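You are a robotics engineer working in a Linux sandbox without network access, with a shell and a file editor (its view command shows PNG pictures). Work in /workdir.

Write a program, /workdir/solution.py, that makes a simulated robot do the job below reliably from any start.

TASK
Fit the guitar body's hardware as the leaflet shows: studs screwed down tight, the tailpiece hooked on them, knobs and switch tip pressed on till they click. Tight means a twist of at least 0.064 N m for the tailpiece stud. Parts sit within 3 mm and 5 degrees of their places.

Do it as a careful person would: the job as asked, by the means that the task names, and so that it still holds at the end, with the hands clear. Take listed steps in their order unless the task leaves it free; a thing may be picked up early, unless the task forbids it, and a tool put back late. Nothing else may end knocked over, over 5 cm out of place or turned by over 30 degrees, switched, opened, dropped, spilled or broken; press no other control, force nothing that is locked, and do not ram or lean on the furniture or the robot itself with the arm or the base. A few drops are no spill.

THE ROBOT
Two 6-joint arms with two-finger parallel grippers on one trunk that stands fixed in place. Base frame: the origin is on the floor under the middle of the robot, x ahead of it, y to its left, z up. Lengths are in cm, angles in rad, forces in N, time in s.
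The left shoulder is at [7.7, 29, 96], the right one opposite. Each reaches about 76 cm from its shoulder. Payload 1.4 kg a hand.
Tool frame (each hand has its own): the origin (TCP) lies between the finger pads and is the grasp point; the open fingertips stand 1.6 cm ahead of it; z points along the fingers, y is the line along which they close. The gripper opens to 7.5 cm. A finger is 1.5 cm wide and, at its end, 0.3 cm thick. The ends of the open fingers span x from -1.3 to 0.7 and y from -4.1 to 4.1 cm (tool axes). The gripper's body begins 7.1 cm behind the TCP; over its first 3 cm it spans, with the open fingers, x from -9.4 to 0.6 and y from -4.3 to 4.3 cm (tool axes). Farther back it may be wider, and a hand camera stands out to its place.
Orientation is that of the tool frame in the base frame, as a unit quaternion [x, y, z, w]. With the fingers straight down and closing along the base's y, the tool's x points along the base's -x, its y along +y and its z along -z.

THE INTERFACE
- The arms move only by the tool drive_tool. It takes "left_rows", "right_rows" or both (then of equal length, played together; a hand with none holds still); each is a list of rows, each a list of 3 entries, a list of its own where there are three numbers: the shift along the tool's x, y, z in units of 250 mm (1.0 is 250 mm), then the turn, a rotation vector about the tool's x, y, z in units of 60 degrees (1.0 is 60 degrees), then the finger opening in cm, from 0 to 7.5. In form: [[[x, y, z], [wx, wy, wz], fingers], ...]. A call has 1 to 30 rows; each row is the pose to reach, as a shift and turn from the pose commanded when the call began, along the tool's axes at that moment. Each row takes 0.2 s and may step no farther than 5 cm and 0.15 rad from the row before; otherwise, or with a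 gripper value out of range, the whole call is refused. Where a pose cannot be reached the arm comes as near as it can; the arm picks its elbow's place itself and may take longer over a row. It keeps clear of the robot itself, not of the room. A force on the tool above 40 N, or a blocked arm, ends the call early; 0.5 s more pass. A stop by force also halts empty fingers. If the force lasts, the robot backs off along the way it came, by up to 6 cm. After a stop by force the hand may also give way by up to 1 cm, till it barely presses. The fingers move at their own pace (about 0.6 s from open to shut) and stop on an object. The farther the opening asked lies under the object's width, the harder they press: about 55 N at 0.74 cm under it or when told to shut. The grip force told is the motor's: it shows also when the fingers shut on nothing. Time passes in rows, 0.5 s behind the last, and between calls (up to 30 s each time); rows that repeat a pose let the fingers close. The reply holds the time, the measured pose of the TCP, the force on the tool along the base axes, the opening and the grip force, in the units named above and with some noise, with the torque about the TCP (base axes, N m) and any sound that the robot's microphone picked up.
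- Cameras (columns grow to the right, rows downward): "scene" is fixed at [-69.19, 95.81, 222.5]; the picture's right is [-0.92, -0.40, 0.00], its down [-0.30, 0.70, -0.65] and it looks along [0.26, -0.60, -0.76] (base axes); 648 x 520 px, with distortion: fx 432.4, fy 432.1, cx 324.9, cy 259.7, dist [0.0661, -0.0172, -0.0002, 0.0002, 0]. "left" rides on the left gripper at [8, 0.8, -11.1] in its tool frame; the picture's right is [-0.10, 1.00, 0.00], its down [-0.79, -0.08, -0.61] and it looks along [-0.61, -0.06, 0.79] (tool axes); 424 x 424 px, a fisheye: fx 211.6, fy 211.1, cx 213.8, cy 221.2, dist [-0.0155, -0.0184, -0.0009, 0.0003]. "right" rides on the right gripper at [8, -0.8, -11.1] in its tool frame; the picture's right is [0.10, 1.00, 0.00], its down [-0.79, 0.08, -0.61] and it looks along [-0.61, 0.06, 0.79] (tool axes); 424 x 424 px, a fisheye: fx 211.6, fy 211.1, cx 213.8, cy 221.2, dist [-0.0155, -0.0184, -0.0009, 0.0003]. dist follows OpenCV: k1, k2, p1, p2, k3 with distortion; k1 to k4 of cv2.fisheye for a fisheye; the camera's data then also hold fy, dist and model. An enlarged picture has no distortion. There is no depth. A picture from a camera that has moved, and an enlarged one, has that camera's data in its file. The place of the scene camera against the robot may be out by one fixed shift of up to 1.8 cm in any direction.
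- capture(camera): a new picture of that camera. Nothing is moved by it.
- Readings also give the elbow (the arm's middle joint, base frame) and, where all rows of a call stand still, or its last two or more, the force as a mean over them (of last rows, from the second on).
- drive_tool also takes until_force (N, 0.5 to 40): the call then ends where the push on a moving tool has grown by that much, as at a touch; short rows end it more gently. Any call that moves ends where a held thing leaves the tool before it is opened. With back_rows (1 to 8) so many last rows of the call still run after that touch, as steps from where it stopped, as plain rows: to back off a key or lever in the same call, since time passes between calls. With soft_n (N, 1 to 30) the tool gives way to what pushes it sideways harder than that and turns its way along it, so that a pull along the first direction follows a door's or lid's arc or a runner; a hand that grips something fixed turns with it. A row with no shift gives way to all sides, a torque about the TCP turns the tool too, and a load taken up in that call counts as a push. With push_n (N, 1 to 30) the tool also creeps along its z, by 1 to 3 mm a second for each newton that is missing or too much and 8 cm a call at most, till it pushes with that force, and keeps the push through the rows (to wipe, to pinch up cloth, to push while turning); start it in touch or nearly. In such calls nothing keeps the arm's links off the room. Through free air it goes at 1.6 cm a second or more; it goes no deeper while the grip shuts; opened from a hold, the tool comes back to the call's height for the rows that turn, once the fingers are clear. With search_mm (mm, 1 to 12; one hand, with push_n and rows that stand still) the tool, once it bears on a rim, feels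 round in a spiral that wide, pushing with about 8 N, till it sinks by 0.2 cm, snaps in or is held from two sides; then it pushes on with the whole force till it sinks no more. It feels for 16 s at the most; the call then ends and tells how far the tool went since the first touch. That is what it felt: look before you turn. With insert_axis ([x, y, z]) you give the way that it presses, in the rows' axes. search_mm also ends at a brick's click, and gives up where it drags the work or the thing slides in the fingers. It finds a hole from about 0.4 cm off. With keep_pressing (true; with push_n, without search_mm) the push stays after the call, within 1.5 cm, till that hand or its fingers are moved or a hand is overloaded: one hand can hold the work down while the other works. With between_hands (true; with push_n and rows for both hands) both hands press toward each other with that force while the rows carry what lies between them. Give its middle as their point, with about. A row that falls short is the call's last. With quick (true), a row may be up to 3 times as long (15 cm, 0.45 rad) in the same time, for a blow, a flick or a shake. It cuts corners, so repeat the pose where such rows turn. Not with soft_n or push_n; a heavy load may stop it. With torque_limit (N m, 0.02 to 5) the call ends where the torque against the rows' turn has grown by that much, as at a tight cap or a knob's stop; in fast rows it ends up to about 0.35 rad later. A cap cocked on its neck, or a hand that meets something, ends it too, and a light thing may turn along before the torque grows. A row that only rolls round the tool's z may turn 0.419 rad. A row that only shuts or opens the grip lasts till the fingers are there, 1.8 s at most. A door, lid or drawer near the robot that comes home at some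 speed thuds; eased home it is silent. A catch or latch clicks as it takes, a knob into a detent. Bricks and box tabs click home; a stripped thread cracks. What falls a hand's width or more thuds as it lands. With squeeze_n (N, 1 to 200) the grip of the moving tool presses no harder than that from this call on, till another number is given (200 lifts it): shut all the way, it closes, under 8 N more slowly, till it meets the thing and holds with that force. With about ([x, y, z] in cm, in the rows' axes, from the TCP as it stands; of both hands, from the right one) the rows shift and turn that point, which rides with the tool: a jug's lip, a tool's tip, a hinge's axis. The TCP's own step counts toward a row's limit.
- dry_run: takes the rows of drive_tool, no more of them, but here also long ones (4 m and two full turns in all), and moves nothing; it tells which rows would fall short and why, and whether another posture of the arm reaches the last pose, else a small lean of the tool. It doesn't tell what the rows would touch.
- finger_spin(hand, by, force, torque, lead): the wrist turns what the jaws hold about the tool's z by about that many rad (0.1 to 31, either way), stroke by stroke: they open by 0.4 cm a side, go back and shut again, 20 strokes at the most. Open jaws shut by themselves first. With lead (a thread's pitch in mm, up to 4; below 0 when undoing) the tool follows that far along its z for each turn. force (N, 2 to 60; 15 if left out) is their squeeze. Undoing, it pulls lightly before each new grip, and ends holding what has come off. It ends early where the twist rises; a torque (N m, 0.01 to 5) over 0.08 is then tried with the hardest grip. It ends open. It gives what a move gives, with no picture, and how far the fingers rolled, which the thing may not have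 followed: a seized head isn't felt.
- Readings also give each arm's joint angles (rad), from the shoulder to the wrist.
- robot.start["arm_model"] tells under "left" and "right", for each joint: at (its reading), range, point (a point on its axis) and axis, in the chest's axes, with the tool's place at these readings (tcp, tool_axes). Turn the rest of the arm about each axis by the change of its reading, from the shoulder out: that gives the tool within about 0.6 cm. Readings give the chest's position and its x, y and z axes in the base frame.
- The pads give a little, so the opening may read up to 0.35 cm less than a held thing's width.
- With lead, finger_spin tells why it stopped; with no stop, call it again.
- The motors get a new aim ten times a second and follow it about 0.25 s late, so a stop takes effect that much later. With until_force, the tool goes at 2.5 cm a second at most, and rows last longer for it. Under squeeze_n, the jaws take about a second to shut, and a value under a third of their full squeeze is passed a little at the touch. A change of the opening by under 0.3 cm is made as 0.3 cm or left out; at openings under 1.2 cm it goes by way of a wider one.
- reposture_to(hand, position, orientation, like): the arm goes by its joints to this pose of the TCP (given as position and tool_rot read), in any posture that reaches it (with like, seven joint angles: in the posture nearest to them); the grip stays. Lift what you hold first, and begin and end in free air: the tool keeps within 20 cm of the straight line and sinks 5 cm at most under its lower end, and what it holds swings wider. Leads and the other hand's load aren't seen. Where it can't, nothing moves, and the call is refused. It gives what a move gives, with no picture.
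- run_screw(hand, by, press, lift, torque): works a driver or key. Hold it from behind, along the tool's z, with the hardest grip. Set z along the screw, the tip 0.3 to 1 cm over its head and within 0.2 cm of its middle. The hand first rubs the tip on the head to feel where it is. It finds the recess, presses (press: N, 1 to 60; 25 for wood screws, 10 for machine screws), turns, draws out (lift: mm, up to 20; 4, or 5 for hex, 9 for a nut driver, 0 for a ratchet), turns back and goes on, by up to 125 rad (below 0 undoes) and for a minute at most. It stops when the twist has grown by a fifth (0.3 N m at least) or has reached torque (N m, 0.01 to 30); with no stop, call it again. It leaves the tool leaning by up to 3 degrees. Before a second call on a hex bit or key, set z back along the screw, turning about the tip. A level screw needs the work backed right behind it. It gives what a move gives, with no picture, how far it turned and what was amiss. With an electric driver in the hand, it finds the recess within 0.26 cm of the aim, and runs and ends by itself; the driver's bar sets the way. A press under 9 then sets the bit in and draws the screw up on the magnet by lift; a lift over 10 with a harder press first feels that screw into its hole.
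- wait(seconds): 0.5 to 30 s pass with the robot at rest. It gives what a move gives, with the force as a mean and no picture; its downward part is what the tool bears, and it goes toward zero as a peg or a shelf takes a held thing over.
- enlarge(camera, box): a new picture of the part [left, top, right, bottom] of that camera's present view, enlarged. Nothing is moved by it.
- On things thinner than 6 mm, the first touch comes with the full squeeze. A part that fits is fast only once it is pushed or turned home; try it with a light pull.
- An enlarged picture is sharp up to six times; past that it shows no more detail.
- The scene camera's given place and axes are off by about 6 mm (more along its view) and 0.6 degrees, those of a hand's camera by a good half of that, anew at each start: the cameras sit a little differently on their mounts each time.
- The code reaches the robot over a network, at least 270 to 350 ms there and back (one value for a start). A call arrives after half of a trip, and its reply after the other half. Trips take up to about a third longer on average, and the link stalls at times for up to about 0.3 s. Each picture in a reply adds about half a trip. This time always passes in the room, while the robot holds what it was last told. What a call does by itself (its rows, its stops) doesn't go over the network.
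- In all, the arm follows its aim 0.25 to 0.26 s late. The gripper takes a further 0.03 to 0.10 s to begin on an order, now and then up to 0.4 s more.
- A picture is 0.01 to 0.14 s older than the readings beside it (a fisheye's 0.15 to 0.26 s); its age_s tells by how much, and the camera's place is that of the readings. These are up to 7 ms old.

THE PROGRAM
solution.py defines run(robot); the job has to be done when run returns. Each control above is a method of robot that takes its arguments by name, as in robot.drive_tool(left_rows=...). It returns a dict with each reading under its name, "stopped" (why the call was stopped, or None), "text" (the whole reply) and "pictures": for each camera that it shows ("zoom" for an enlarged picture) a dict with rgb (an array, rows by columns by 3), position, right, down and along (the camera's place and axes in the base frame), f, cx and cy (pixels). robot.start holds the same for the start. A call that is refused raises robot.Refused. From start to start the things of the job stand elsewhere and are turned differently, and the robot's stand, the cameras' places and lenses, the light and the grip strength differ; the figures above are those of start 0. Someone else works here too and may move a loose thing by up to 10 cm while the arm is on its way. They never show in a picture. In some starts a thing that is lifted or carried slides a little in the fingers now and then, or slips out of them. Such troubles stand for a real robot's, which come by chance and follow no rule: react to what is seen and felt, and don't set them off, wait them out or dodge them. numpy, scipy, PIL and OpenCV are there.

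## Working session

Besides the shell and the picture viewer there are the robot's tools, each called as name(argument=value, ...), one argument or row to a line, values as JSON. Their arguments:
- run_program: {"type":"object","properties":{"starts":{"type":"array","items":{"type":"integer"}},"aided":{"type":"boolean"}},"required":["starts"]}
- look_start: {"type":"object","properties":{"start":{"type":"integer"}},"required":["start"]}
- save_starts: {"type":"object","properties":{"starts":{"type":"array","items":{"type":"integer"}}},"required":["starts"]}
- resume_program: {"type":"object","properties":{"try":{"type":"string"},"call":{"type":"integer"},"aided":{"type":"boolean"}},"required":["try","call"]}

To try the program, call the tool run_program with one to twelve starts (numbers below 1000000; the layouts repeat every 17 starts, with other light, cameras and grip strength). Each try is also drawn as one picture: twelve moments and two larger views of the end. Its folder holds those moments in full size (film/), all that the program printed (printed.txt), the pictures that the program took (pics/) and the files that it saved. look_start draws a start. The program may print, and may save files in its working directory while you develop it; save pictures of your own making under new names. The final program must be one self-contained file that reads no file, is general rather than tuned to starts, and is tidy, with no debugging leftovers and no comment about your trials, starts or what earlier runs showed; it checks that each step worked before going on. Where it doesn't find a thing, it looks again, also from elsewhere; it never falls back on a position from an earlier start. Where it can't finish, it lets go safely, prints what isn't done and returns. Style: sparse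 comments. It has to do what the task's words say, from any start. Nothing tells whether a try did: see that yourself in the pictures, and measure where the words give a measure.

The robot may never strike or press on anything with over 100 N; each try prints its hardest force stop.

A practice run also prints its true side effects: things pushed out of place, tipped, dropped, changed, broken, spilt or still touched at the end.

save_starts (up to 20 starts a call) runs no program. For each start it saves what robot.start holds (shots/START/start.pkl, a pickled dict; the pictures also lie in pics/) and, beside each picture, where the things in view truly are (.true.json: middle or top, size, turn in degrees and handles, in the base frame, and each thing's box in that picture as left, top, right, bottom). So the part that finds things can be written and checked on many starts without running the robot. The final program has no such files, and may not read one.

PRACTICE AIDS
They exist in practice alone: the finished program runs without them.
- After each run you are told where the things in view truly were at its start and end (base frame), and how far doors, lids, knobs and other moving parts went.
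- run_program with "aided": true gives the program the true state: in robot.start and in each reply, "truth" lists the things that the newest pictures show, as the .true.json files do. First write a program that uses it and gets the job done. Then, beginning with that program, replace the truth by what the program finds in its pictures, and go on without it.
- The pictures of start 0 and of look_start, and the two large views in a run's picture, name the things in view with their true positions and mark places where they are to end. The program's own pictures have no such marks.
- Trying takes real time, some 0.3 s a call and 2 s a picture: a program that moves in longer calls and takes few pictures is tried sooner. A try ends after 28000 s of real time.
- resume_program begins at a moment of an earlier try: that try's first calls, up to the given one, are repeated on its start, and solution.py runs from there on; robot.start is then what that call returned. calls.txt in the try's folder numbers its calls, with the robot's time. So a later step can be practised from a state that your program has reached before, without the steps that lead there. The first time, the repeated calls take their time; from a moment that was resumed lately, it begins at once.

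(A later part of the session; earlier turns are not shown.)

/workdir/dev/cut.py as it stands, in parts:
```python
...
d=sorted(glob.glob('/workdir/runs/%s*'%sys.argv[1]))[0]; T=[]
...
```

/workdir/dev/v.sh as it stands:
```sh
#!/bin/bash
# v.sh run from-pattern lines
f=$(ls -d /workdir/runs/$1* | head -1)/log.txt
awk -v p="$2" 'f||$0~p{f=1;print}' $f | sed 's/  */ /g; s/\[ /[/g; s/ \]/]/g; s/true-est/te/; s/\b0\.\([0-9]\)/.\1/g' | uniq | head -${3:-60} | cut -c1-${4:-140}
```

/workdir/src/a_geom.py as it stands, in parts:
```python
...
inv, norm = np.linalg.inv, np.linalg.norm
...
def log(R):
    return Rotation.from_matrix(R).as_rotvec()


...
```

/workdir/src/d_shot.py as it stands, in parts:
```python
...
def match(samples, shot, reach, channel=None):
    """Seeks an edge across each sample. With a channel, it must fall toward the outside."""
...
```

```bash
cd /workdir; cat src/e_chain.py src/f_arm.py; grep -n "^78[4-9]\|^79[0-1]" runs/062_start77/calls.txt | cut -c1-200
```

```text
# ---------------------------------------------------------------- kinematics

JOINTS = [0, 1, 3, 4, 5, 6]
STIFFNESS = np.array([120, 120, 120, 10, 10, 10])    # N m / rad


def lever(r):
    """Carries a shift and turn over to a point that lies r farther on."""
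    M = np.eye(6)
    M[:3, 3:] = np.cross(np.eye(3), r).T
    return M


def frame(columns, p=(0, 0, 0)):
    return pose(p, Rotation.from_matrix(np.array(columns, float).T).as_matrix())


class Chain:
    """An arm as the robot itself reckons it."""

    MASSES = np.array([1.47, 0.98, 0.47, 0.4, 0.7])

    def __init__(self, model, chest):
        self.zero, self.range = np.array(model['at'])[JOINTS], np.array(model['range'])[JOINTS]
        self.points, self.axes = np.array(model['point'])[JOINTS] + chest, unit(model['axis'])[JOINTS]
        self.home = frame(model['tool_axes'], np.array(model['tcp']) + chest)

    def forward(self, q):
        """The tool's pose, its Jacobian and the torques of gravity."""
        R, t, axes, points = np.eye(3), np.zeros(3), np.zeros((6, 3)), np.zeros((6, 3))
        for i in range(6):
            axes[i], points[i] = R @ self.axes[i], R @ self.points[i] + t
            R = R @ rot(self.axes[i] * (q[i] - self.zero[i]))
            t = points[i] - R @ self.points[i]
        T = pose(t, R) @ self.home
        centres = np.vstack([(points[1:-1] + points[2:]) / 2, points[5] + T[:3, :3] @ [1, 0, 3]])
        moments = np.cumsum((self.MASSES[:, None] * centres)[::-1], 0)[::-1]
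        moments -= np.cumsum(self.MASSES[::-1])[::-1, None] * points[1:]
        gravity = np.r_[0, 0.0981 * (axes[1:, 1] * moments[:, 0] - axes[1:, 0] * moments[:, 1])]
        return T, np.vstack([np.cross(axes, T[:3, 3] - points).T, axes.T]), gravity

    def tool(self, q):
        T = np.eye(4)
        for i in range(6):
            R = turn(self.axes[i], np.degrees(q[..., i] - self.zero[i]))
            T = T @ pose(self.points[i] - R @ self.points[i], R)
        return T @ self.home

    def off_robot(self, P):
        """How far points are from the robot's own shelf and the foot of this arm."""
        shelf = norm(np.maximum(abs(P - [0, 0, 82]) - [15.3, 40.6, 2.5], 0), axis=-1)
        foot = np.hypot(norm(P[..., :2] - self.points[0, :2], axis=-1), np.maximum(abs(P[..., 2] - 90) - 8, 0)) - 4
        return np.minimum(shelf, foot)

    def apart(self, q, points):
        return self.off_robot(placed(self.tool(q), points)).min(-1)

    def bearing(self, q, load):
        """About the aim that makes the tool bear down with a load."""
        rise = self.tool(q[..., None, :] + 0.01 * np.eye(6))[..., 2, 3] - self.tool(q)[..., None, 2, 3]
        return q - 1.25 * load * rise / STIFFNESS

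    def postures(self, T):
        """Elbow-up joint angles for many poses at once; one out of reach gets a straight elbow."""
        x, z = T[..., :3, 0], T[..., :3, 2]
        wrist = T[..., :3, 3] - 4.4 * x - 16.63 * z - np.r_[self.points[0, :2], self.points[1, 2]]
        out, hand = unit(wrist * [1, 1, 0]), self.axes[0, 2]
        side = np.cross(Z, out)
        pitch = np.arctan2((z * out).sum(-1), z[..., 2]) % (2 * np.pi)
        r, h = (wrist * out).sum(-1) - 2 - 7.4 * np.sin(pitch), wrist[..., 2] - 7.4 * np.cos(pitch)
        bend = np.arccos(np.clip((r * r + h * h - 26.4 ** 2 - 25.22 ** 2) / (2 * 26.4 * 25.22), -1, 1))
        shoulder = np.arctan2(r, h) - np.arctan2(25.22 * np.sin(bend), 26.4 + 25.22 * np.cos(bend))
        elbow, ahead = bend + 0.24, out * np.cos(pitch)[..., None] - Z * np.sin(pitch)[..., None]
        return np.stack([hand * np.arctan2(out[..., 1], out[..., 0]), shoulder, elbow, pitch - shoulder - elbow,
                         np.arccos(np.clip(hand * (z * side).sum(-1), -1, 1)),
                         -hand * np.arctan2((T[..., :3, 1] * ahead).sum(-1), (x * ahead).sum(-1))], -1)

    def room(self, q):
        """How far the joints are from their limits and the elbow from being straight."""
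        elbow = np.interp(q[..., 2], [0.2, 0.5, 0.72, 1.2], [-0.1, 0, 0.06, 0.3])
        return np.minimum(np.minimum(q - self.range[:, 0], self.range[:, 1] - q).min(-1), elbow)


class Calibration:
    """Learns from sightings of the body where the tool truly is at given joint readings.

    Unknown are the arm's base, its joints' offsets, their sag and backlash, and the tool's seat.
    """

    MEAN = np.r_[np.zeros(18), -0.002, -0.001, -0.0003, -0.0008, -0.001, -0.0008, np.zeros(6)]
    SPREAD = np.r_[3, 3, 0.8, 0.015, 0.015, 0.04, [0.04] * 6, 1e-6, 0.002, 0.004, 0.015, 0.02, 1e-6,
                   [0.001] * 6, [0.15] * 3, [0.008] * 3]
    NOISE = np.diag(np.r_[[0.05] * 3, [0.002] * 3] ** 2)

    def __init__(self, chain, base):
        self.chain = chain
        self.restart(base)

    def restart(self, base):
        self.base, self.x, self.cov, self.sightings = base, self.MEAN.copy(), np.diag(self.SPREAD ** 2), []
        self.bias, self.bias_at = np.zeros(6), np.zeros(6)

    @property
    def shoulder(self):
        return apply(self.stand, self.chain.points[1])

    @property
    def stand(self):
        return moved(self.base, self.x[:6], apply(self.base, self.chain.points[1]))

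    def model(self, q, way):
        x, gravity, base = self.x, self.chain.forward(q)[2], self.stand
        T, J, _ = self.chain.forward(q + x[6:12] + x[12:18] * gravity + x[18:24] * way)
        T = base @ T @ pose(x[24:27], rot(x[27:]))
        J = np.kron(np.eye(2), base[:3, :3]) @ J
        return T, J, np.hstack([lever(T[:3, 3] - apply(base, self.chain.points[1])), J, J * gravity, J * way, np.kron(np.eye(2), T[:3, :3])])

    def predict(self, q, way):
        """The model, with what it missed at the latest sighting if that was near."""
        T, J, _ = self.model(q, way)
        return moved(T, self.bias * np.exp(-(norm(q - self.bias_at) / 0.6) ** 2)), J

    def doubt(self, q, way):
        H = self.model(q, way)[2]
        return H @ self.cov @ H.T + 4 * self.NOISE

    def learn(self, q, way, T, info):
        weight = np.linalg.solve(np.eye(6) + info @ self.NOISE, info)
        self.sightings = [s for s in self.sightings if norm(s[0] - q) > 0.08][-50:] + [(q, way, T, weight)]
        for _ in range(3 if len(self.sightings) < 6 else 1):
            A, b = np.diag(self.SPREAD ** -2), (self.MEAN - self.x) / self.SPREAD ** 2
            for at, moving, seen, W in self.sightings:
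                guess, _, H = self.model(at, moving)
                r = gap(guess, seen)
                trust = 1 / (1 + r @ W @ r / 30) if len(self.sightings) > 5 else 1
                A, b = A + trust * H.T @ W @ H, b + trust * H.T @ W @ r
            self.cov = inv(A)
            self.x = self.x + self.cov @ b
        self.bias, self.bias_at = self.NOISE @ weight @ gap(self.model(q, way)[0], T), q

    def solve(self, T, q, way=0):
        for _ in range(25):
            guess, J = self.predict(q, way)
            step = np.linalg.lstsq(J, gap(guess, T), rcond=None)[0]
            q = q + step / max(1, abs(step).max() / 0.5)
            if abs(step).max() < 2e-5:
                return q
        return None

    def postures(self, T):
        return self.chain.postures(inv(self.stand) @ T) - self.x[6:12] - self.x[12:18] * [0, 10, 5, 1, 0, 0]

    def posture(self, T):
        q = self.solve(T, self.postures(T))
        if q is None or self.chain.room(q) < 0.02:
            raise Trouble('a pose is out of reach')
        return q


# ---------------------------------------------------------------- arms

SLACK = np.array([6, 25, 14, 13, 13, 13]) / 1000     # half of each joint's dead band
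SAG = np.array([0, -4, -1, -1, 0, 0]) / 1000         # its middle
SUBSETS = [np.flatnonzero([k >> j & 1 for j in range(6)]) for k in range(1, 64)]


class Fingers:
    """The outline of the fingertips in the tool frame."""

    def __init__(self, width):
        self.half = width / 2

    def edges(self, eye):
        outer = np.vstack([stroke([0.62, 0.31, 1.3], [0.58, 0.72, -0.9], Y, 0.15),
                           stroke([0.59, 0.07, 1.57], [0.59, 0.25, 1.57], Z, 0.04)])
        inner = np.vstack([stroke([0.45, 0.014, 1.6], [-0.55, 0.014, 1.6], -Y, 0.2),
                           stroke([-1.1, 0.02, 1.15], [-3.4, 0.07, -1.9], -Y, 0.4)])
        return np.vstack([shifted(np.vstack([outer, inner]) if self.half - side * eye[1] > 0.5 else outer,
                                  [0, self.half]) * [1, side, 1] for side in (-1, 1)])

    def points(self):
        """Points all over the hand, its camera and the wrist."""
        z = np.array([1.7, 1.3, 0.9, 0.45, 0, -0.6, -1.2, -2, -2.8, -3.6, -4.4, -5.2, -6])
        back, thick = np.interp(z, [-7.1, -1.2, 1.7], [-9.4, -3, -0.75]), np.interp(z, [-6, -1.2, 1.7], [1.6, 0.8, 0.3])
        finger = np.vstack([np.c_[x + 0 * z, self.half + y * thick, z] for x in (back, 0.65) for y in (0, 1)]
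                           + [np.c_[x * back, self.half + thick, z][::2] for x in (0, 0.5)])
        body = [loop(rounded(10, width, 0) - [4.4, 0], z, step)[:, 0] for z, width, step in
                ((-7.1, 9, 1.2), (-10, 11, 1.5), (-14, 9, 4), (-19, 8, 4), (-26, 8, 4))]
        camera = [(x, y, z) for x, z in ((4, -10.5), (7, -10), (8.5, -10.8), (9.8, -11.8), (10.5, -14))
                  for y in np.linspace(-2.5, 2.5, 5)]
        return np.vstack([finger, finger * [1, -1, 1], camera] + body)

    def hulls(self):
        levels = [(1.62, -0.8, 0.3), (-1.15, -3.0, 0.8), (-7.2, -9.4, 4.0)]
        rings = [np.array([(x, self.half + y, z) for x in (0.66, back) for y in (0, thick)]) for z, back, thick in levels]
        fingers = [np.vstack(rings[k:k + 2]) * [1, side, 1] for k in (0, 1) for side in (-1, 1)]
        return fingers + [np.array([(x, y, z) for x in (1.2, -9.4) for y in (-7, 7) for z in (-6.6, -16)])]


class Arm:
    def __init__(self, robot, side, base):
        self.robot, self.side, self.grip, self.held, self.heard = robot, side, 7.5, None, ''
        self.chain = Chain(robot.start['arm_model'][side], robot.start['chest position'])
        self.cal = Calibration(self.chain, base)
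        self.q, self.way = np.array(robot.start[side + '_joint angles'])[JOINTS], np.zeros(6)
        self.read(robot.start)
        self.aim, self.edges, self.adrift = self.q.copy(), SAG + np.outer([-1, 1], SLACK), False
        self.lens = robot.start['pictures'][side]
        self.mount = inv(self.chain.tool(self.q)) @ frame([self.lens[k] for k in ('right', 'down', 'along')],
                                                         self.lens['position'])

    def read(self, reply):
        q = np.array(reply[self.side + '_joint angles'])[JOINTS]
        T, J, _ = self.chain.forward(q)
        q += J[:3].T @ np.linalg.solve(J[:3] @ J[:3].T + 800 * np.eye(3), reply[self.side + '_position'] - T[:3, 3])
        self.q = q
        self.width, self.twist = reply[self.side + '_gripper_width'], reply[self.side + '_torque'][2]
        self.heard += str(reply.get('heard') or '')
        return reply

    @property
    def tool(self):
        return self.cal.predict(self.q, self.way)[0]

    @property
    def camera(self):
        return self.tool @ self.mount

    def send(self, aims, **options):
        """Commands a list of joint angles, in as many rows and calls as they need."""
        steps = [self.aim]
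        for aim in aims:
            d = gap(self.chain.tool(steps[-1]), self.chain.tool(aim))
            count = max(norm(d[:3]) / 4.5, norm(d[3:]) / (0.42 if options.get('quick') else 0.135))
            steps += list(np.linspace(steps[-1], aim, int(count) + 2)[1:])
        for first in range(1, len(steps), 30):
            origin = inv(self.chain.tool(self.aim))
            shifts = [origin @ self.chain.tool(aim) for aim in steps[first:first + 30]]
            rows = [[list(D[:3, 3] / 25), list(log(D[:3, :3]) * 3 / np.pi), self.grip] for D in shifts]
            reply = self.read(self.robot.drive_tool(**{self.side + '_rows': rows}, **options))
            self.aim, short = steps[first:first + 30][-1], re.search(r'out of reach.*?row (\d+)', reply['text'])
            if reply['stopped']:
                self.aim, self.adrift = self.q.copy(), True
                break
            if short:
                self.aim, self.adrift = steps[first + int(short[1]) - 1], True
                raise Trouble('the %s arm fell short' % self.side)
        return reply

    def anchor(self):
        """Commands the aim outright, since after a stop the commanded pose is known only roughly."""
        aim = self.q + np.clip(self.aim - self.q, *self.edges)
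        T = self.chain.tool(aim)
        with suppress(self.robot.Refused):
            self.read(self.robot.reposture_to(hand=self.side, position=list(T[:3, 3]), like=list(np.insert(aim, 2, 0)),
                                              orientation=list(Rotation.from_matrix(T[:3, :3]).as_quat())))
            self.aim, self.adrift = aim, False

    def follow(self, path, hold=2, free=True, **options):
        """Moves freely along joint angles, each joint led by its dead band, and eases off at the end."""
        start, last, way, aims = self.q, self.q, np.zeros(6), []
        for q in path:
            moving = abs(q - last) > 0.001
            turned = np.where(moving, np.sign(q - last), way)
            lead = np.where(turned > 0, self.edges[1], np.where(turned < 0, self.edges[0], self.aim - self.q))
            if (turned != way).any():
                aims.append(last + lead - turned * 0.3 * SLACK)
            way, last = turned, np.where(moving, q, last)
            aims.append(last + lead)
        self.way = np.where(way, way, self.way)
        reply = self.send(aims + aims[-1:] * hold + [aims[-1] - 0.5 * way * SLACK], **options)
        short = last - self.q
        if not free:
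            return reply
        if reply['stopped'] or abs(short).max() > 0.06:
            self.send([self.q + np.clip(self.aim - self.q, *self.edges)])
            self.adrift = True
            raise Trouble('the %s arm was held up (%s)' % (self.side, reply['stopped']))
        stuck = abs(self.q - start) < 0.0008
        change = np.where(stuck, way * 0.002 + short * 0.4, short * 0.4)
        self.edges += np.array([way < 0, way > 0]) * np.clip(change, -0.005, 0.005)
        self.edges = np.clip(self.edges, SAG + np.outer([-2, 0.1], SLACK), SAG + np.outer([-0.1, 2], SLACK))
        return reply

    def reach(self, T, near, way):
        q = self.cal.solve(T, near, way)
        if q is None or self.chain.room(q) < 0:
            raise Trouble('a pose is out of reach')
        return q

    def path(self, T, step=2.5):
        """Joint angles along a straight line."""
        here = self.tool
        d, path = gap(here, T), [self.q]
        for share in np.linspace(0, 1, int(max(norm(d[:3]), 28 * norm(d[3:])) / step) + 2)[1:]:
            q = self.reach(moved(here, share * d), path[-1], self.way)
            path.append(self.reach(moved(here, share * d), q, np.where(abs(q - self.q) > 0.004, np.sign(q - self.q), self.way)))
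        return path[1:]

    def line(self, T, step=2.5, **options):
        return self.follow(self.path(T, step), **options)

    def settle(self, T, within, point=(0, 0, 0), tries=12):
        """Nudges the joints that help most, until a point of the tool is in place.

        within holds the errors allowed: along x, y, z in cm, and about them in degrees.
        """
        within = np.r_[within[:3], np.radians(within[3:])]
        for _ in range(tries):
            here, J = self.cal.predict(self.q, self.way)
            scale = lever(here[:3, :3] @ point) / within[:, None]
            error, J = scale @ gap(here, T), scale @ J
            if norm(error) < 1:
                return True
            best = np.inf
            for joints in SUBSETS:
                A = J[:, joints]
                step = np.linalg.solve(A.T @ A + 100 * np.eye(len(joints)), A.T @ error)
                cost = norm(error - A @ step) ** 2 + norm(A * 0.0015) ** 2
                if cost < best and abs(step).min() > 0.0005:
                    best, change = cost, np.bincount(joints, step, 6)
            if best == np.inf:
                return True
            lash = -self.cal.x[18:24] * (np.sign(change) - self.way) * (change != 0)
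            self.follow([self.q + np.sign(change) * np.maximum(abs(change + lash), 0.0011)], hold=1)
        return False

    def push(self, T, force, point):
        """Bears with a force on what holds a point of the tool near the pose T."""
        q = self.path(T)[-1]
        here, J = self.cal.predict(q, self.way)
        bend = (lever(here[:3, :3] @ point) @ J)[:3].T @ force / 100 / STIFFNESS
        aim = q + SAG + bend + np.clip(3 * bend, -SLACK, SLACK)
        return self.send(list(np.linspace(self.aim, aim, 4)[1:]) + [aim] * 2)

    def relax(self):
        self.send(list(np.linspace(self.aim, self.q + SAG, 4)[1:]) + [self.q + SAG])

    def feel(self, T, within, point, tries=3):
        """Settles where something may be in the way, which must not be taken for the joints' friction."""
        edges = self.edges.copy()
        try:
            return self.settle(T, within, point, tries)
        finally:
            self.edges = edges

    def jaws(self, width, **options):
        self.grip = width
        return self.send([self.aim] * 3, **options)

    def picture(self, at=None, span=3.0, fingers=True):
        """The whole view, or the part of it that is span cm wide about a point."""
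        if at is None:
            picture = self.robot.capture(camera=self.side)['pictures'][self.side]
        else:
            whole = Shot(self.lens, self.camera)
            half = np.clip(whole.scale(at) * span / 2, 12, 130)
            u = np.clip(whole.project(at), half, whole.size - half)
            box = [int(round(v)) for v in np.r_[u - half, u + half]]
            picture = self.robot.enlarge(camera=self.side, box=box)['pictures']['zoom']
        shot = Shot(picture, self.camera)
        for hull in Fingers(self.width).hulls() if fingers else ():
            shot.block(apply(self.tool, hull), 3)
        return shot


784:784 1500.8 s enlarge
785:785 1502.9 s drive_tool
786:786 1505.3 s drive_tool
787:787 1508.2 s drive_tool
788:788 1511.2 s drive_tool
789:789 1514.2 s drive_tool
790:790 1515.8 s drive_tool
791:791 1517.5 s drive_tool
```

run_program(
  starts=[73],
  aided=true,
)

```text
start 73: the program ran to its end; ended at 536 s after 279 calls; force stops 0; side effects: none; picture: runs/063_start73/film.png
truly, at the start (base frame, cm): soapbar pickup middle [47.6, -25.2, 75.1], turned 29.0 degrees; soapbar pickup middle [57.4, -28.3, 75.1], turned -42.0 degrees; tailpiece middle [47.2, 33.0, 77.0], turned -90.0 degrees; bridge middle [47.2, 38.3, 76.9], turned -90.0 degrees; tailpiece stud middle [29.4, 45.5, 74.6], turned 0.0 degrees; tailpiece stud middle [61.2, 28.5, 74.6], turned -89.0 degrees; control knob middle [26.8, -28.6, 75.3], turned -173.0 degrees; control knob middle [43.1, -15.2, 74.8], turned 59.0 degrees; control knob middle [35.1, -33.8, 74.8], turned 88.0 degrees; switch tip middle [28.0, -33.8, 74.4], turned -87.0 degrees; guitar body middle [39.5, 8.0, 77.3], turned -90.0 degrees; knob board middle [30.4, -20.9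, 74.8], turned -84.0 degrees; parts board middle [40.7, 35.8, 75.1], turned -90.0 degrees; leaflet middle [70.5, -0.2, 87.3], turned -90.0 degrees
truly, at the end (base frame, cm): soapbar pickup middle [39.5, -1.2, 78.3], turned 90.0 degrees; soapbar pickup middle [57.4, -28.3, 75.1], turned -42.0 degrees; tailpiece middle [47.0, 32.4, 77.0], turned -90.0 degrees; bridge middle [47.9, 41.0, 76.1], turned -88.0 degrees; tailpiece stud middle [29.4, 45.5, 74.6], turned 0.0 degrees; tailpiece stud middle [61.2, 28.5, 74.6], turned -89.0 degrees; control knob middle [26.8, -28.6, 75.3], turned -173.0 degrees; control knob middle [43.1, -15.2, 74.8], turned 59.0 degrees; control knob middle [35.1, -33.8, 74.8], turned 88.0 degrees; switch tip middle [28.0, -33.8, 74.4], turned -87.0 degrees; bass ukulele neck middle [29.0, -59.5, 75.4], turned -90.0 degrees; purple power lead middle [28.7, 62.5, 74.3]; purple power plug middle [38.5, 58.5, 74.6], turned -90.0 degrees; purple power plug middle [38.5, 66.5, 74.6], turned -90.0 degrees; parts board middle [40.5, 35.2, 75.1], turned -91.0 degrees; orange patch plug middle [38.6, 73.5, 74.7], turned -90.0 degrees
Trying again: no hold of the pickup will do
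Trying again: the pickup is gone
Trying again: the fingers missed the pickup
Trying again: the fingers missed the pickup
Trying again: the fingers missed the pickup
Trying again: the fingers missed the pickup
Trying again: the fingers missed the pickup
Trying again: the fingers missed the pickup
HOPELESS too many troubles
undone ['pickup', 'stud', 'stud', 'tailpiece', 'bridge', 'knob', 'knob', 'knob', 'switch tip'] real 441
```

```bash
cd /workdir/dev; ./v.sh 063 . 400 150 | grep -v "feed\|^ *sight" | head -120; cat cut.py
```

```text
 fingers l .78 [-.09 .17 .12 .13 -.12 -.16]
 lead stud .78 [-10.2 37.6 -3.8]
 lead tailpiece .61 [7.7 25. -1.4]
 lead bridge .63 [7.7 30.4 -1.6]
 lead switch tip .39 [5.4 28.9 -2.4]
 lead switch tip .44 [12.8 33.6 -3.9]
 lead pickup .53 [10.1 33. -1.9]
 lead stud .72 [21.9 20.5 -3.8]
 lead switch tip .34 [10. 28.5 -2.5]
 fingers r .66 [.33 .06 -.37 .11 -.11 -.09]
 lead pickup .44 [-22.5 -39.1 -3.3]
 lead knob .63 [-12.8 -36.7 -3.]
 lead knob .66 [3.7 -23.3 -3.6]
 lead pickup .86 [8.1 -33.3 -3.2]
 lead knob .67 [-4.5 -42.1 -3.6]
 lead switch tip .37 [26.6 -22.7 -3.9]
 lead switch tip .57 [-11.6 -41.9 -4.]
survey [('parts board', .73), ('stud', .78), ('tailpiece', .61), ('bridge', .63), ('switch tip', .44), ('pickup', .53), ('stud', .72), ('knob board', 
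checkpoint s0 call 76 t 144.2
== seat 0 pickup real 136
 locate pickup .44 [-23.31 -41.03 -3.36] ax h89 t1.3 te [31.41 7.78 .06] y29 t0 #79
 locate pickup .00 [0. 0. 1.12] ax h0 t0.0 te [8.1 -33.25 -4.42] y29 t0 #82
 locate pickup .27 [-22.99 -39.43 -3.3] ax h-90 t21.4 te [31.09 6.18 -0.] y29 t0 #85
Trying again: no hold of the pickup will do
 locate pickup .23 [-23.41 -42.53 -3.3] ax h89 t1.1 te [31.51 9.28 0.] y29 t0 #88
 locate pickup .14 [-23.35 -40.95 -3.18] ax h-91 t5.2 te [31.45 7.7 -.12] y29 t0 #91
Trying again: the pickup is gone
 locate pickup .66 [8.13 -33.26 -3.22] ax h118 t0.6 te [-.03 .01 -.08] y29 t0 #94
 pick r 1.5 y-61 t-6 r0 o5.4 s
 hover .70 shown 1.00 [.04 -.06 .12 -.87 -.02 -.14]
 down [-.12 -.03 -.07 .05 -.24 -.09]
 regard .63 w3.46 [-.02 -.02 .02 .06 .17 .35] te [-.05 .12 -.16] y29 t0 #109
 regard .74 w3.46 [-0. .01 -.04 -.2 -.45 -.22] te [.01 .04 -.01] y90 t1 #112
 regard .77 w3.46 [.01 -0. -.02 .03 .12 -.01] te [-.02 -.01 -0.] y90 t1 #117
 regard .78 w3.46 [-.03 -0. -.01 .03 -1.3 .02] te [-.01 -.01 -.02] y90 t0 #142
 inspect .87 [-.01 -.02 .14 .35 -.25 -.18] te [.02 -0. -.16] y90 t0 #146 t266
checkpoint s1 call 146 t 266.7
== seat 1 pickup real 247
 locate pickup .38 [9.21 33.16 -1.97] ax h0 t0.9 te [-9.21 -42.41 1.87] y90 t0 #150
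 locate pickup .31 [11.76 32.35 -1.74] ax h90 t1.3 te [-11.76 -41.6 1.64] y90 t0 #153
 locate pickup .22 [8.19 32.77 -2.27] ax h-179 t1.1 te [-8.19 -42.02 2.17] y90 t0 #156
 pick l 5.5 y-14 t-12 r-9 o7.1 
 hover .29 shown 1.00 [.15 -.06 .11 -6.57 .39 -.08]
 down [-.1 -.06 -.09 -.53 .52 -.46]
Trying again: the fingers missed the pickup
 locate pickup .27 [10.18 32.68 -3.26] ax h2 t0.3 te [-10.18 -41.93 3.16] y90 t0 #174
 locate pickup .43 [7.6 31.76 -1.82] ax h89 t1.8 te [-7.6 -41.01 1.72] y90 t0 #177
 locate pickup .29 [8.45 32.83 -1.74] ax h0 t3.0 te [-8.45 -42.08 1.64] y90 t0 #180
 pick l 2.3 y89 t-18 r0 o5.4 s
 hover .30 shown 1.00 [.02 -.63 -.5 -.9 .76 .02]
 down [-.02 .01 .07 -.14 .05 -.06]
Trying again: the fingers missed the pickup
 locate pickup .20 [7.7 30.72 -2.31] ax h89 t7.1 te [-7.7 -39.97 2.21] y90 t0 #197
 locate pickup .45 [8.31 29.48 -1.77] ax h89 t0.4 te [-8.31 -38.73 1.67] y90 t0 #200
 locate pickup .47 [7.93 30.73 -1.8] ax h89 t2.0 te [-7.93 -39.98 1.7] y90 t0 #203
 pick l 7.6 y-60 t-21 r-10 o7.3 
 hover .35 shown 1.00 [-.22 .06 -.09 .35 2.99 .48]
 down [.01 .04 -.03 .28 -.34 .37]
Trying again: the fingers missed the pickup
 locate pickup .26 [6.95 30.19 -1.71] ax h89 t0.2 te [-6.95 -39.44 1.61] y90 t0 #219
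 locate pickup .43 [7.56 29.03 -1.7] ax h89 t0.5 te [-7.56 -38.28 1.6] y90 t0 #222
 locate pickup .21 [7.03 30.28 -1.72] ax h95 t1.4 te [-7.03 -39.53 1.62] y90 t0 #225
 pick l 2.3 y-90 t-17 r0 o5.4 s
 hover .28 shown .75 [.04 -.04 -.23 -.57 .61 .43]
 down [.01 -.02 -.02 .13 .03 .02]
Trying again: the fingers missed the pickup
 locate pickup .29 [7.45 29.1 -1.69] ax h93 t8.0 te [-7.45 -38.35 1.59] y90 t0 #241
 locate pickup .48 [7.6 29.11 -1.87] ax h88 t11.9 te [-7.6 -38.36 1.77] y90 t0 #244
 locate pickup .40 [7.62 29.08 -1.84] ax h89 t7.0 te [-7.62 -38.33 1.74] y90 t0 #247
 pick l 4.7 y88 t-42 r0 o5.7 s
 hover .26 shown .50 [-.02 -.17 -.11 -1.27 .04 2.77]
 down [-.03 -.03 -.03 .35 .03 -.06]
Trying again: the fingers missed the pickup
 locate pickup .29 [7.51 29.32 -1.83] ax h87 t6.0 te [-7.51 -38.57 1.73] y90 t0 #263
 locate pickup .54 [7.45 29.26 -1.74] ax h89 t0.5 te [-7.45 -38.51 1.64] y90 t0 #266
 pick l 5.2 y-90 t-33 r0 o5.3 s
 hover .26 shown .75 [-.03 .12 -.12 -3.17 -0. -.35]
 down [.03 .08 .05 .15 -.27 .06]
Trying again: the fingers missed the pickup
HOPELESS too many troubles
undone ['pickup', 'stud', 'stud', 'tailpiece', 'bridge', 'knob', 'knob', 'knob', 'switch tip'] real 441
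# cut.py run first last : tiles of the show*.png by running number
import sys,glob,cv2,numpy as np
d=sorted(glob.glob('/workdir/runs/%s*'%sys.argv[1]))[0]; T=[]
for k in eval(sys.argv[2]):
    im=cv2.imread(d+'/show%d.png'%(k//20)); w=im.shape[1]//5; h=424; j=k%20
    t=im[j//5*h:j//5*h+h,j%5*w:j%5*w+w].copy(); cv2.putText(t,str(k),(3,410),0,.6,(0,255,255),1); T.append(cv2.resize(t,(330,330),interpolation=cv2.INTER_AREA))
c=min(len(T),5)
while len(T)%c: T.append(T[0]*0)
cv2.imwrite('/workdir/dev/m.png',np.vstack([np.hstack(T[i:i+c]) for i in range(0,len(T),c)]))
```

```bash
cd /workdir; cat src/k_find.py; cat src/h_parts.py
```

```text
# ---------------------------------------------------------------- finding the parts

SPOTS = np.array([(x, y * side, z) for spots, z in ((((-11, 27), (5, 30), (20, 27)), TABLE),
                                                   (((-9, 41), (10, 41), (18, 11), (-16, 12)), TABLE), (((0, 8),), 0))
                  for side in (1, -1) for x, y in spots])


def leans(T):
    return 12 < angle(T[:3, 2], Z) < 75


def looseness(T, shift, degrees, rise=0.03):
    """How far a resting part may be from its pose T; heights are known best on the body."""
    lean = 5 if leans(T) else 1
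    return spread(np.eye(4), [shift, shift, rise if T[2, 3] > -0.5 else max(rise, 0.12), lean, lean, degrees])


def looks_like(part, T, shot):
    """Tells the small parts apart by their shades, taken against what lies round them."""
    hull = cv2.convexHull(np.round(shot.project(apply(T, part.shape.points))).astype(np.int32))
    mask, n = cv2.fillConvexPoly(np.zeros(shot.seen.shape, np.uint8), hull, 1), 2 * int(0.15 * shot.scale(part.centre(T))) + 1
    inner, near, far = [m * shot.seen > 0.5 for m in (cv2.erode(mask, np.ones((n, n))), cv2.dilate(mask, np.ones((n, n))),
                                                     cv2.dilate(mask, np.ones((4 * n, 4 * n))))]
    if min(inner.sum(), (far & ~near).sum()) < 8:
        return False
    light = np.log(shot.rgb.mean(2) + 20)
    dark, bright = np.percentile(light[inner], [12, 88]) - np.median(light[far & ~near])
    return {STUD: bright - dark > 0.4 and dark < -0.2, KNOB: dark < -0.35, TIP: dark > -0.2 and bright - dark < 0.45}[part]


class Finder(Bench):
    def __init__(self, robot):
        super().__init__(robot)
        self.eyes, self.duds, self.lost = {}, [], 0

    def floor(self):
        """The surfaces that a part can rest on."""
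        return self.ground.plus([thing.points for thing in self.things if thing.part in BOARDS])

    def refit(self, part, T, shots, prior, relief, reach=0.4):
        """Fits a part to pictures, with little trust in the distance that a small one's size suggests."""
        ray = np.r_[part.centre(T) - shots[0].eye, 0, 0, 0]
        prior = prior - (0.8 if part in LARGE else 0.975) * np.outer(ray, ray) / (ray @ inv(prior) @ ray)
        return Fit(Among(part.shape, T, relief), T, shots, prior, np.geomspace(reach, 0.05, 5), part.centre(T))

    def matches(self, part, shot, point, radius, count=4, but=None):
        """Resting poses of a part that would show near a point in a picture, the best fitting first."""
        floor, relief, guesses, found = self.floor(), self.relief(but), [], []
        railed = part in (TAILPIECE, BRIDGE)
        for z in (TABLE,) if part in BOARDS else (TABLE, TABLE + KNOB_BOARD.brow, TABLE + PARTS_BOARD.brow, 0):
            for top in (z, RAILS) if railed and z == TABLE + PARTS_BOARD.brow else (z,):
                spot = shot.on_level(shot.project(point), top + part.brow) - part.brow * Z
                if (abs(floor.at(grid(spot - radius - 0.5, spot + radius + 0.5, 0.4, 0)) - z) < 0.25).any():
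                    guesses += likely_poses(part, shot, spot, radius, count)
        for T in guesses:
            centre, z = part.centre(T), part.floor(T)
            under = floor.at(centre, 0.3)
            if abs(under - z) < 0.3:
                T = pose((shot.eye - centre) * (under - z) / (shot.eye - centre)[2]) @ T
            fit = self.refit(part, T, [shot], looseness(T, 0.3, 8), relief)
            points = apply(fit.T, (part.shape.points - part.middle) * [0.8, 0.8, 1] + part.middle)
            sunk = (floor.at(points) - points[:, 2]).max() > 0.3
            if leans(T):
                afloat = floor.at(centre, 1.5) < z + 0.3
            elif railed and abs(under - TABLE - PARTS_BOARD.brow) < 0.1:
                afloat = abs(z - RAILS) > 0.1
            else:
                afloat = z > under + 0.3
            taken = any(norm(part.centre(fit.T)[:2] - at) < 0.5 for at, _ in self.body.fittings)
            score = fit.all_round(shot) / part.contrast - 0.15 * sunk - 0.1 * afloat - 0.3 * taken
            if score > 0.2:
                found.append((score - 0.17 * (part in SMALL and not looks_like(part, fit.T, shot)), fit.T))
        return sorted(found, key=lambda f: -f[0]) or [(0, np.eye(4))]

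    def missing(self, part):
        return max(part.count - sum(thing.part is part and thing.score > 0.5 for thing in self.things), 0)

    def known(self, point):
        return (any(thing.near(point, 0.6) for thing in self.things if thing.part not in BOARDS)
                or any(norm(point[:2] - at) < 1.3 for at, _ in self.body.fittings))

    def nearer(self, point):
        return min(self.arms, key=lambda arm: norm((arm.cal.shoulder - point)[:2]) - 12 * (arm is self.busy))

    def leads(self, shot, spot):
        """Points of a whole view that are worth a close-up, with the parts that may lie there."""
        floor, levels = self.floor(), np.arange(0, TABLE - 0.1, -0.2)[:, None]
        for part in filter(self.missing, LARGE):
            for score, T in self.matches(part, shot, spot, 13, 3):
                if score > 0.36:
                    yield part.centre(T), (part,)
        for score, point in specks(shot, spot, 14, 14) if any(map(self.missing, SMALL)) else ():
            line = shot.eye + (point - shot.eye) * (levels + 0.6 - shot.eye[2]) / (point - shot.eye)[2]
            point = line[np.argmax(floor.at(line) > levels[:, 0] - 0.1)]
            on_bench = -21.5 < point[0] < (32 if abs(point[1]) > 23 else 23) and -50 < point[1] < 38.6 + self.lost
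            if score > 0.095 and on_bench and (point[2] < 0 or self.lost):
                yield point, SMALL

    def scan(self, spot):
        """Looks over the bench round a spot, from a new side if it has been seen before."""
        arm, eyes = self.nearer(spot), self.eyes.setdefault(tuple(spot), [])
        self.use(arm)
        self.travel(arm, self.viewpoint(arm, spot, 27, 7, eyes[-2:]))
        shot = self.view(arm)[0]
        eyes.append(shot.eye)
        for part in BOARDS:
            old = [thing for thing in self.things if thing.part is part]
            score, T = self.matches(part, shot, spot, 13, 4, *old)[0]
            if score > max([0.55] + [thing.score for thing in old]):
                self.things = [thing for thing in self.things if thing not in old] + [Thing(part, T, score)]
        for point, parts in self.leads(shot, spot):
            if self.known(point) or sum(norm(point - p) < 1 for p in self.duds) >= len(eyes):
                continue
            close = arm.picture(point, 2.5 + 1.1 * max(part.shape.span for part in parts))
            score, T, part = max(((*self.matches(part, close, point, 1.4)[0], part) for part in parts), key=lambda m: m[0])
            note('lead', self, close, point, part, score, T)
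            if score > 0.43 and not self.known(part.centre(T)):
                self.things.append(Thing(part, part.nearest(T, np.eye(4)), score))
            else:
                self.duds.append(point)

    def survey(self):
        """Looks over both sides of the bench, and farther round as long as parts are missing."""
        for spot in SPOTS[:6]:
            with suppress(Trouble):
                self.scan(spot)
        unseen = list(range(6, len(SPOTS) - 2))
        while unseen and any(map(self.missing, LARGE + SMALL)):
            fellows = [t.centre for t in self.things if t.part.count > 1 and self.missing(t.part)] or [self.busy.tool[:3, 3]]
            i = min(unseen, key=lambda i: norm(SPOTS[i] - fellows, axis=1).min() + 30 * (SPOTS[i, 1] * fellows[0][1] < 0))
            unseen.remove(i)
            with suppress(Trouble):
                self.scan(SPOTS[i])

    def prune(self):
        """Drops sightings that are clearly poorer than as many others of their kind as the job has."""
        self.things = [thing for thing in self.things
                       if sum(t.part is thing.part and t.score > thing.score + 0.1 for t in self.things) < thing.part.count]

    def doubt(self, thing):
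        """Drops the least certain sighting that hems a thing in; if it is a real part, it is sought again later."""
        near = [t for t in self.things if t is not thing and t.part not in BOARDS and t.score < 1 and t.near(thing.centre, 6)]
        if near:
            self.things.remove(min(near, key=lambda t: t.score))

    def find(self, part, near):
        """A loose part of a kind; if none is known, it is sought all over the bench, first near a point."""
        self.prune()
        order = norm(SPOTS - near, axis=1)
        for _ in range(2 * len(SPOTS)):
            loose = [thing for thing in self.things if thing.part is part and not thing.fitted]
            if loose:
                return min(loose, key=lambda t: t.centre[0] + 60 * t.failures - 100 * min(t.score, 0.55) - 100 * t.near(near, 1))
            spot = SPOTS[order.argmin()]
            order[order.argmin()] += 45
            with suppress(Trouble):
                self.scan(spot)
        raise Hopeless('no %s is to be seen' % part.name)

    def glance(self, thing):
        """The likeliest pose of a resting thing in a close view from a new side, with its score."""
        arm, part = self.nearer(thing.centre), thing.part
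        self.use(arm)
        self.travel(arm, self.viewpoint(arm, thing.centre, 12 + part.shape.span * 0.6, 1, thing.eyes[-2:]))
        whole, close = self.view(arm, (thing.centre, 3 + 1.1 * part.shape.span))
        for board in self.things:
            if board.part in BOARDS and board.near(thing.centre, 5):
                fit = self.refit(board.part, board.T, [whole], looseness(board.T, 0.3, 1), self.relief(board), 0.8)
                board.T = fit.T if fit.support > 0.55 else board.T
        fit = self.refit(part, thing.T, [close], spread(np.eye(4), [0.3, 0.3, 0.2, 6, 6, 8]), self.relief(thing), 0.6)
        stayed = fit.all_round(close) / part.contrast - (0.2 if part is TIP else 0.08), fit.T
        score, T = max(self.matches(part, close, thing.centre, 1.8, 7, thing)[0], stayed, key=lambda m: m[0])
        note('locate', self, thing, close, score, T)
        return score, T

    def locate(self, thing):
        """Looks at a resting thing until its pose is plain, and forgets it if it is not there."""
        score, T = self.glance(thing)
        for least in (0, 0.3):
            if least <= score < 0.5:
                thing.eyes.append(self.busy.camera[:3, 3])
                score, T = max((score, T), self.glance(thing), key=lambda m: m[0])
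        if score < 0.36:
            self.forget(thing)
        thing.T, thing.score = thing.part.nearest(T, thing.T), max(score, thing.score)

    def forget(self, thing):
        self.lost, self.duds = 8, []
        self.things.remove(thing)
        raise Trouble('the %s is gone' % thing.part.name)
# ---------------------------------------------------------------- the parts
# A part's frame has its origin in the middle of the end that goes down, and z up as fitted.

def tailpiece_shape():
    section = [(-0.85, 0), (0.85, 0), (0.85, 0.8), (0.36, 1.35), (-0.42, 1.35), (-0.85, 0.8)]
    ears = [block([side * x0, y0, 0.2], [side * x1, y1, 0.68]) for side in (-1, 1)
            for x0, x1, y0, y1 in ((3.28, 5.06, 0.29, 0.84), (3.28, 3.64, -0.84, 0.29), (4.56, 5.06, -0.84, 0.29))]
    creases = np.vstack([stroke([-3.28, y, z], [3.28, y, z], Z, 0.4) for y, z in section[3:5]])
    return Group(Placed(Prism(section, -3.28, 3.28), frame([Y, Z, X])), *ears, marks=creases)


def bridge_shape():
    holes = [shifted(ring(0.215, 0.87, 12), [x, 0]) for x in POSTS[:, 0]]
    return Group(Prism(rounded(8.77, 1.35, 0.674), 0, 0.87, 0.2), block([-2.95, -0.2, 0.87], [2.95, 0.2, 1.15], 9),
                 marks=np.vstack(holes + [loop(rounded(6.1, 1.0, 0), 0.87, 0.3)]))


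class Part:
    """A kind of part, of which the job has `count`.

    It rests at some tilts, each with a step of the headings to try; its plainest edges then lie at about
    the height `brow`. It is taken at the height `waist`, and may be set down at the tilts `lays`.
    """

    def __init__(self, name, count, shape, brow, rests, period=360, waist=0.0, squeeze=30, lays=(0,), contrast=1.0):
        self.name, self.count, self.shape, self.brow, self.contrast = name, count, shape, brow, contrast
        self.waist, self.squeeze, self.lays, self.round = waist, squeeze, lays, isinstance(shape, Lathe)
        self.middle, self.size = (shape.points.min(0) + shape.points.max(0)) / 2, np.ptp(shape.points, axis=0)
        self.rests = [turn(Z, np.arange(0, period, step)) @ turn(Y, tilt) for tilt, step in rests]
        self.spins = pose(R=turn(Z, np.arange(0, 360, 15 if self.round else period)))

    def resting(self, R, spot):
        """The pose with the middle over a spot of a level surface."""
        lowest = ((self.shape.points - self.middle) @ R[..., 2, :, None]).min(-2)
        return pose(spot - lowest * Z - R @ self.middle, R)

    def nearest(self, T, like):
        """The pose that looks the same as T and is turned most like another."""
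        if self.round:
            return pose(T[:3, 3], swing(like[:3, 2], T[:3, 2]) @ like[:3, :3])
        return max(T @ self.spins, key=lambda U: U[:3, 0] @ like[:3, 0])

    def centre(self, T):
        return apply(T, self.middle)

    def floor(self, T):
        return apply(T, self.shape.points)[:, 2].min()


PICKUP = Part('pickup', 2, Prism(rounded(8.64, 3.53, 0.65, 3), 0, 2.23, 0.25), 2.23, [(0, 5)], 180, 1.85, 25)
STUD = Part('stud', 2, Lathe([(0.29, 0), (0.385, 0.1), (0.385, 1.04), (0.648, 1.04), (0.648, 1.175), (0.38, 1.175),
                              (0.38, 1.86), (0.648, 1.86), (0.648, 2.175), (0.605, 2.22)],
                             [(0.29, 0), (0.648, 1.04), (0.648, 1.175), (0.648, 1.86), (0.648, 2.175), (0.605, 2.22)], 0.08),
            0.7, [(90, 10), (0, 360), (180, 360)], waist=1.6, lays=(90,), contrast=0.79)
TAILPIECE = Part('tailpiece', 1, tailpiece_shape(), 0.8, [(0, 4)], waist=0.5)
BRIDGE = Part('bridge', 1, bridge_shape(), 0.87, [(0, 4)], 180, waist=0.5)
KNOB = Part('knob', 3, Lathe([(1.25, 0), (1.185, 1.42), (1.055, 1.58)],
                             [(0.31, 0), (1.25, 0), (1.185, 1.42), (1.055, 1.58), (0.86, 1.585)]),
            1.4, [(0, 360), (180, 360), (92, 15), (37, 20)], waist=1.05, squeeze=35, lays=(0, 92, 180))
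TIP = Part('switch tip', 1, Lathe([(0.363, 0), (0.484, 1.22), (0.444, 1.566), (0.2, 1.772)],
                                  [(0.363, 0), (0.191, 0), (0.444, 1.566), (0.2, 1.772)], 0.06),
           0.45, [(84.5, 10), (96.5, 10), (0, 360)], waist=1.22, squeeze=25, lays=(84.5, 0))
KNOB_BOARD = Part('knob board', 1, Prism(rounded(12.5, 12.5, 0), 0, 1.03, 0.6), 1.03, [(0, 3)], 90)
PARTS_BOARD = Part('parts board', 1, Prism(rounded(27, 13, 0), 0, 1.58, 0.8), 1.58, [(0, 2)], 180)
BOARDS, LARGE, SMALL = (KNOB_BOARD, PARTS_BOARD), (PICKUP, TAILPIECE, BRIDGE), (STUD, KNOB, TIP)


def peaks(score, apart, count):
    """The cells of the highest summits of a map."""
    top = np.argwhere(score >= cv2.dilate(score, np.ones((2 * int(apart) + 1,) * 2)))
    return top[np.argsort(-score[tuple(top.T)])[:count]]


def edge_maps(colour, seen):
    """How plain an edge each pixel shows, for eight directions of its normal."""
    gx, gy = np.gradient(colour / 0.07, axis=(0, 1))
    a = np.arange(8) * np.pi / 8
    plain = np.array([np.minimum(norm(gx * c + gy * s, axis=2), 1) for c, s in zip(np.cos(a), np.sin(a))])
    maps = (plain - 0.6 * np.roll(plain, 4, 0)) * seen + 0.25 * (1 - seen)
    return [cv2.dilate(m.astype(np.float32), np.ones((2, 2))) for m in maps]


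def likely_poses(part, shot, spot, radius, count):
    """Slides the part's outline over the picture near a spot of a surface; gives the best poses of each tilt."""
    px, z = min(np.clip(45 / part.shape.span, 3.5, 18), 1.1 * shot.scale(spot)), spot[2] + part.brow
    slide, half = int(radius * px), int(0.75 * part.shape.span * px) + 2
    maps = edge_maps(*shot.plan(grid(spot - (slide + half) / px, spot + (slide + half + 0.5) / px, 1 / px, z)))
    best = []
    for rests in part.rests:
        found, kept = [], []
        for T in part.resting(rests, spot):
            samples = carried(T, part.shape.edges(apply(inv(T), shot.eye)))
            rays = np.array([samples[:, 0], samples[:, 0] + 0.01 * samples[:, 1]]) - shot.eye
            here, ahead = (shot.eye + rays * (z - shot.eye[2]) / rays[..., 2:] - spot)[..., :2] * px
            bins = np.round(np.arctan2(*((ahead - here) * [1, -1]).T) * 8 / np.pi).astype(int) % 8
            cells = np.unique(np.c_[np.clip(np.round(here + half + 0.5), 0, 2 * half).astype(int), bins], axis=0)
            score = sum(maps[k][i:i + 2 * slide + 1, j:j + 2 * slide + 1] for i, j, k in cells) / len(cells)
            found += [(score[i, j], pose([(i - slide) / px, (j - slide) / px, 0]) @ T)
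                      for i, j in peaks(score, px, 1 + int(radius / 4))]
        for _, T in sorted(found, key=lambda f: -f[0]):
            if len(kept) < count and all(norm(gap(T, U) * [1, 1, 1, 4, 4, 4]) > 1 for U in kept):
                kept.append(T)
        best += kept
    return best


def specks(shot, spot, radius, count):
    """Places that stand out from their surroundings in every direction, with how much they do."""
    P = grid(spot - radius - 2, spot + radius + 2, 0.12, spot[2] + 0.6)
    colour, seen = shot.plan(P)
    light = colour.mean(2)
    channels = np.dstack([light, -light, 2 * (colour[..., :2].mean(2) - colour[..., 2])])
    ends = np.round(15 + 15 * ring(1, 0, 24)[:, 0, :2]).astype(int).tolist()
    bars = [cv2.line(np.zeros((31, 31), np.uint8), ends[k], ends[k + 12], 1) for k in range(12)]
    rest = channels - np.max([cv2.morphologyEx(channels, cv2.MORPH_OPEN, bar & bar[::-1, ::-1]) for bar in bars], 0)
    score = cv2.GaussianBlur(np.clip(rest.max(2) - 0.02, 0, 0.3) * seen, (0, 0), 3.5) * (norm(P - spot, axis=2) < radius)
    return [(score[i, j], P[i, j]) for i, j in peaks(score, 10, count) if seen[i, j] > 0.5]
```

```bash
cd /workdir; cat > dev/st.py <<'E'
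import re,glob,sys,numpy as np,collections
S=collections.defaultdict(list)
for f in sorted(glob.glob('/workdir/runs/0[3-9]*/log.txt')):
    for l in open(f):
        m=re.match(r'\s*locate (\D+?) ([\d.]+) \[(.*?)\].*true-est \[(.*?)\]',l)
        if m:
            e=np.linalg.norm(np.array(m[4].split(),float)); S[m[1],e<1].append((float(m[2]),f[14:17]))
for k in sorted(S):
    v=sorted(S[k]); print(k,len(v),' '.join('%.2f/%s'%x for x in (v[:14] if k[1] else v[-14:])))
E
python3 dev/st.py; grep -h "lead pickup" runs/0[3-9]*/log.txt | sort -k3 | uniq | awk '{printf "%s %s%s%s%s%s; ", $3,$4,$5,$6,$7,$8}'; cd dev; python3 cut.py 063 "list(range(0,20))"
```

```text
('bridge', np.True_) 18 0.59/047 0.60/047 0.61/047 0.70/049 0.70/062 0.71/047 0.71/048 0.72/049 0.73/044 0.73/047 0.73/049 0.75/046 0.75/047 0.75/047
('knob', np.True_) 35 0.18/046 0.23/046 0.34/046 0.53/049 0.56/049 0.63/049 0.64/046 0.64/046 0.64/049 0.64/049 0.65/039 0.66/049 0.67/044 0.69/044
('pickup', np.False_) 27 0.29/044 0.29/063 0.29/063 0.29/063 0.31/063 0.38/063 0.40/063 0.43/063 0.43/063 0.44/063 0.45/063 0.47/063 0.48/063 0.54/063
('pickup', np.True_) 35 0.49/049 0.56/051 0.58/049 0.60/039 0.62/051 0.65/039 0.65/051 0.66/041 0.66/062 0.66/063 0.67/039 0.67/044 0.68/047 0.68/049
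('stud', np.False_) 5 0.00/040 0.00/041 0.00/043 0.00/043 0.20/039
('stud', np.True_) 62 0.37/041 0.43/048 0.48/048 0.49/044 0.52/044 0.54/048 0.57/039 0.58/044 0.58/046 0.59/044 0.61/044 0.63/043 0.63/047 0.63/049
('switch tip', np.False_) 5 0.00/052 0.00/053 0.00/053 0.49/039 0.53/039
('switch tip', np.True_) 89 0.46/050 0.47/045 0.49/050 0.53/053 0.54/049 0.54/050 0.54/050 0.54/060 0.55/044 0.55/050 0.56/051 0.56/052 0.56/059 0.57/049
('tailpiece', np.True_) 12 0.52/048 0.59/044 0.61/039 0.62/044 0.63/047 0.65/046 0.65/062 0.67/049 0.69/049 0.72/049 0.78/049 0.79/049
0.31 [14.4-16.1-3.]; 0.31 [6.825.-1.8]; 0.32 [6.933.9-1.7]; 0.34 [6.725.1-1.7]; 0.37 [9.225.4-1.6]; 0.40 [8.125.1-1.8]; 0.40 [-20.8-25.8-3.3]; 0.42 [9.324.5-3.4]; 0.42 [-22.5-39.-3.3]; 0.44 [-22.5-39.1-3.3]; 0.48 [9.434.-1.6]; 0.50 [-23.3-36.8-3.4]; 0.50 [-23.4-36.7-3.4]; 0.51 [16.3-25.2-3.3]; 0.51 [-23.3-36.8-3.3]; 0.53 [28.8-22.7-3.3]; 0.53 [10.133.-1.9]; 0.57 [6.7-15.8-3.3]; 0.61 [9.7-39.-3.2]; 0.61 [16.4-25.2-3.3]; 0.62 [12.1-36.7-3.2]; 0.63 [28.8-22.6-3.1]; 0.64 [3.3-32.3-3.4]; 0.64 [16.4-25.2-3.3]; 0.65 [6.1-34.6-3.3]; 0.65 [9.5-30.7-3.2]; 0.67 [3.3-32.3-3.4]; 0.67 [11.6-22.9-3.5]; 0.68 [15.-36.1-3.3]; 0.69 [3.3-32.3-3.4]; 0.69 [5.4-33.3-3.4]; 0.69 [8.9-27.8-3.3]; 0.70 [28.8-22.6-3.1]; 0.72 [21.1-25.7-3.2]; 0.73 [21.1-25.7-3.2]; 0.74 [11.8-28.8-3.2]; 0.74 [12.-36.6-3.3]; 0.74 [18.2-10.4-3.4]; 0.75 [12.1-36.6-3.3]; 0.75 [13.2-27.7-3.4]; 0.75 [14.1-26.4-3.5]; 0.79 [21.1-25.7-3.2]; 0.80 [11.3-36.5-3.3]; 0.81 [15.7-34.6-3.4]; 0.83 [24.6-26.-3.4]; 0.85 [8.4-29.9-3.3]; 0.86 [4.2-27.7-3.4]; 0.86 [8.1-33.3-3.2]; 0.87 [9.5-30.7-3.2]; 0.89 [16.2-28.6-3.3]; 0.90 [16.2-28.6-3.3]; 0.91 [16.1-28.6-3.3]; 0.93 [9.5-30.6-3.3]; 
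```

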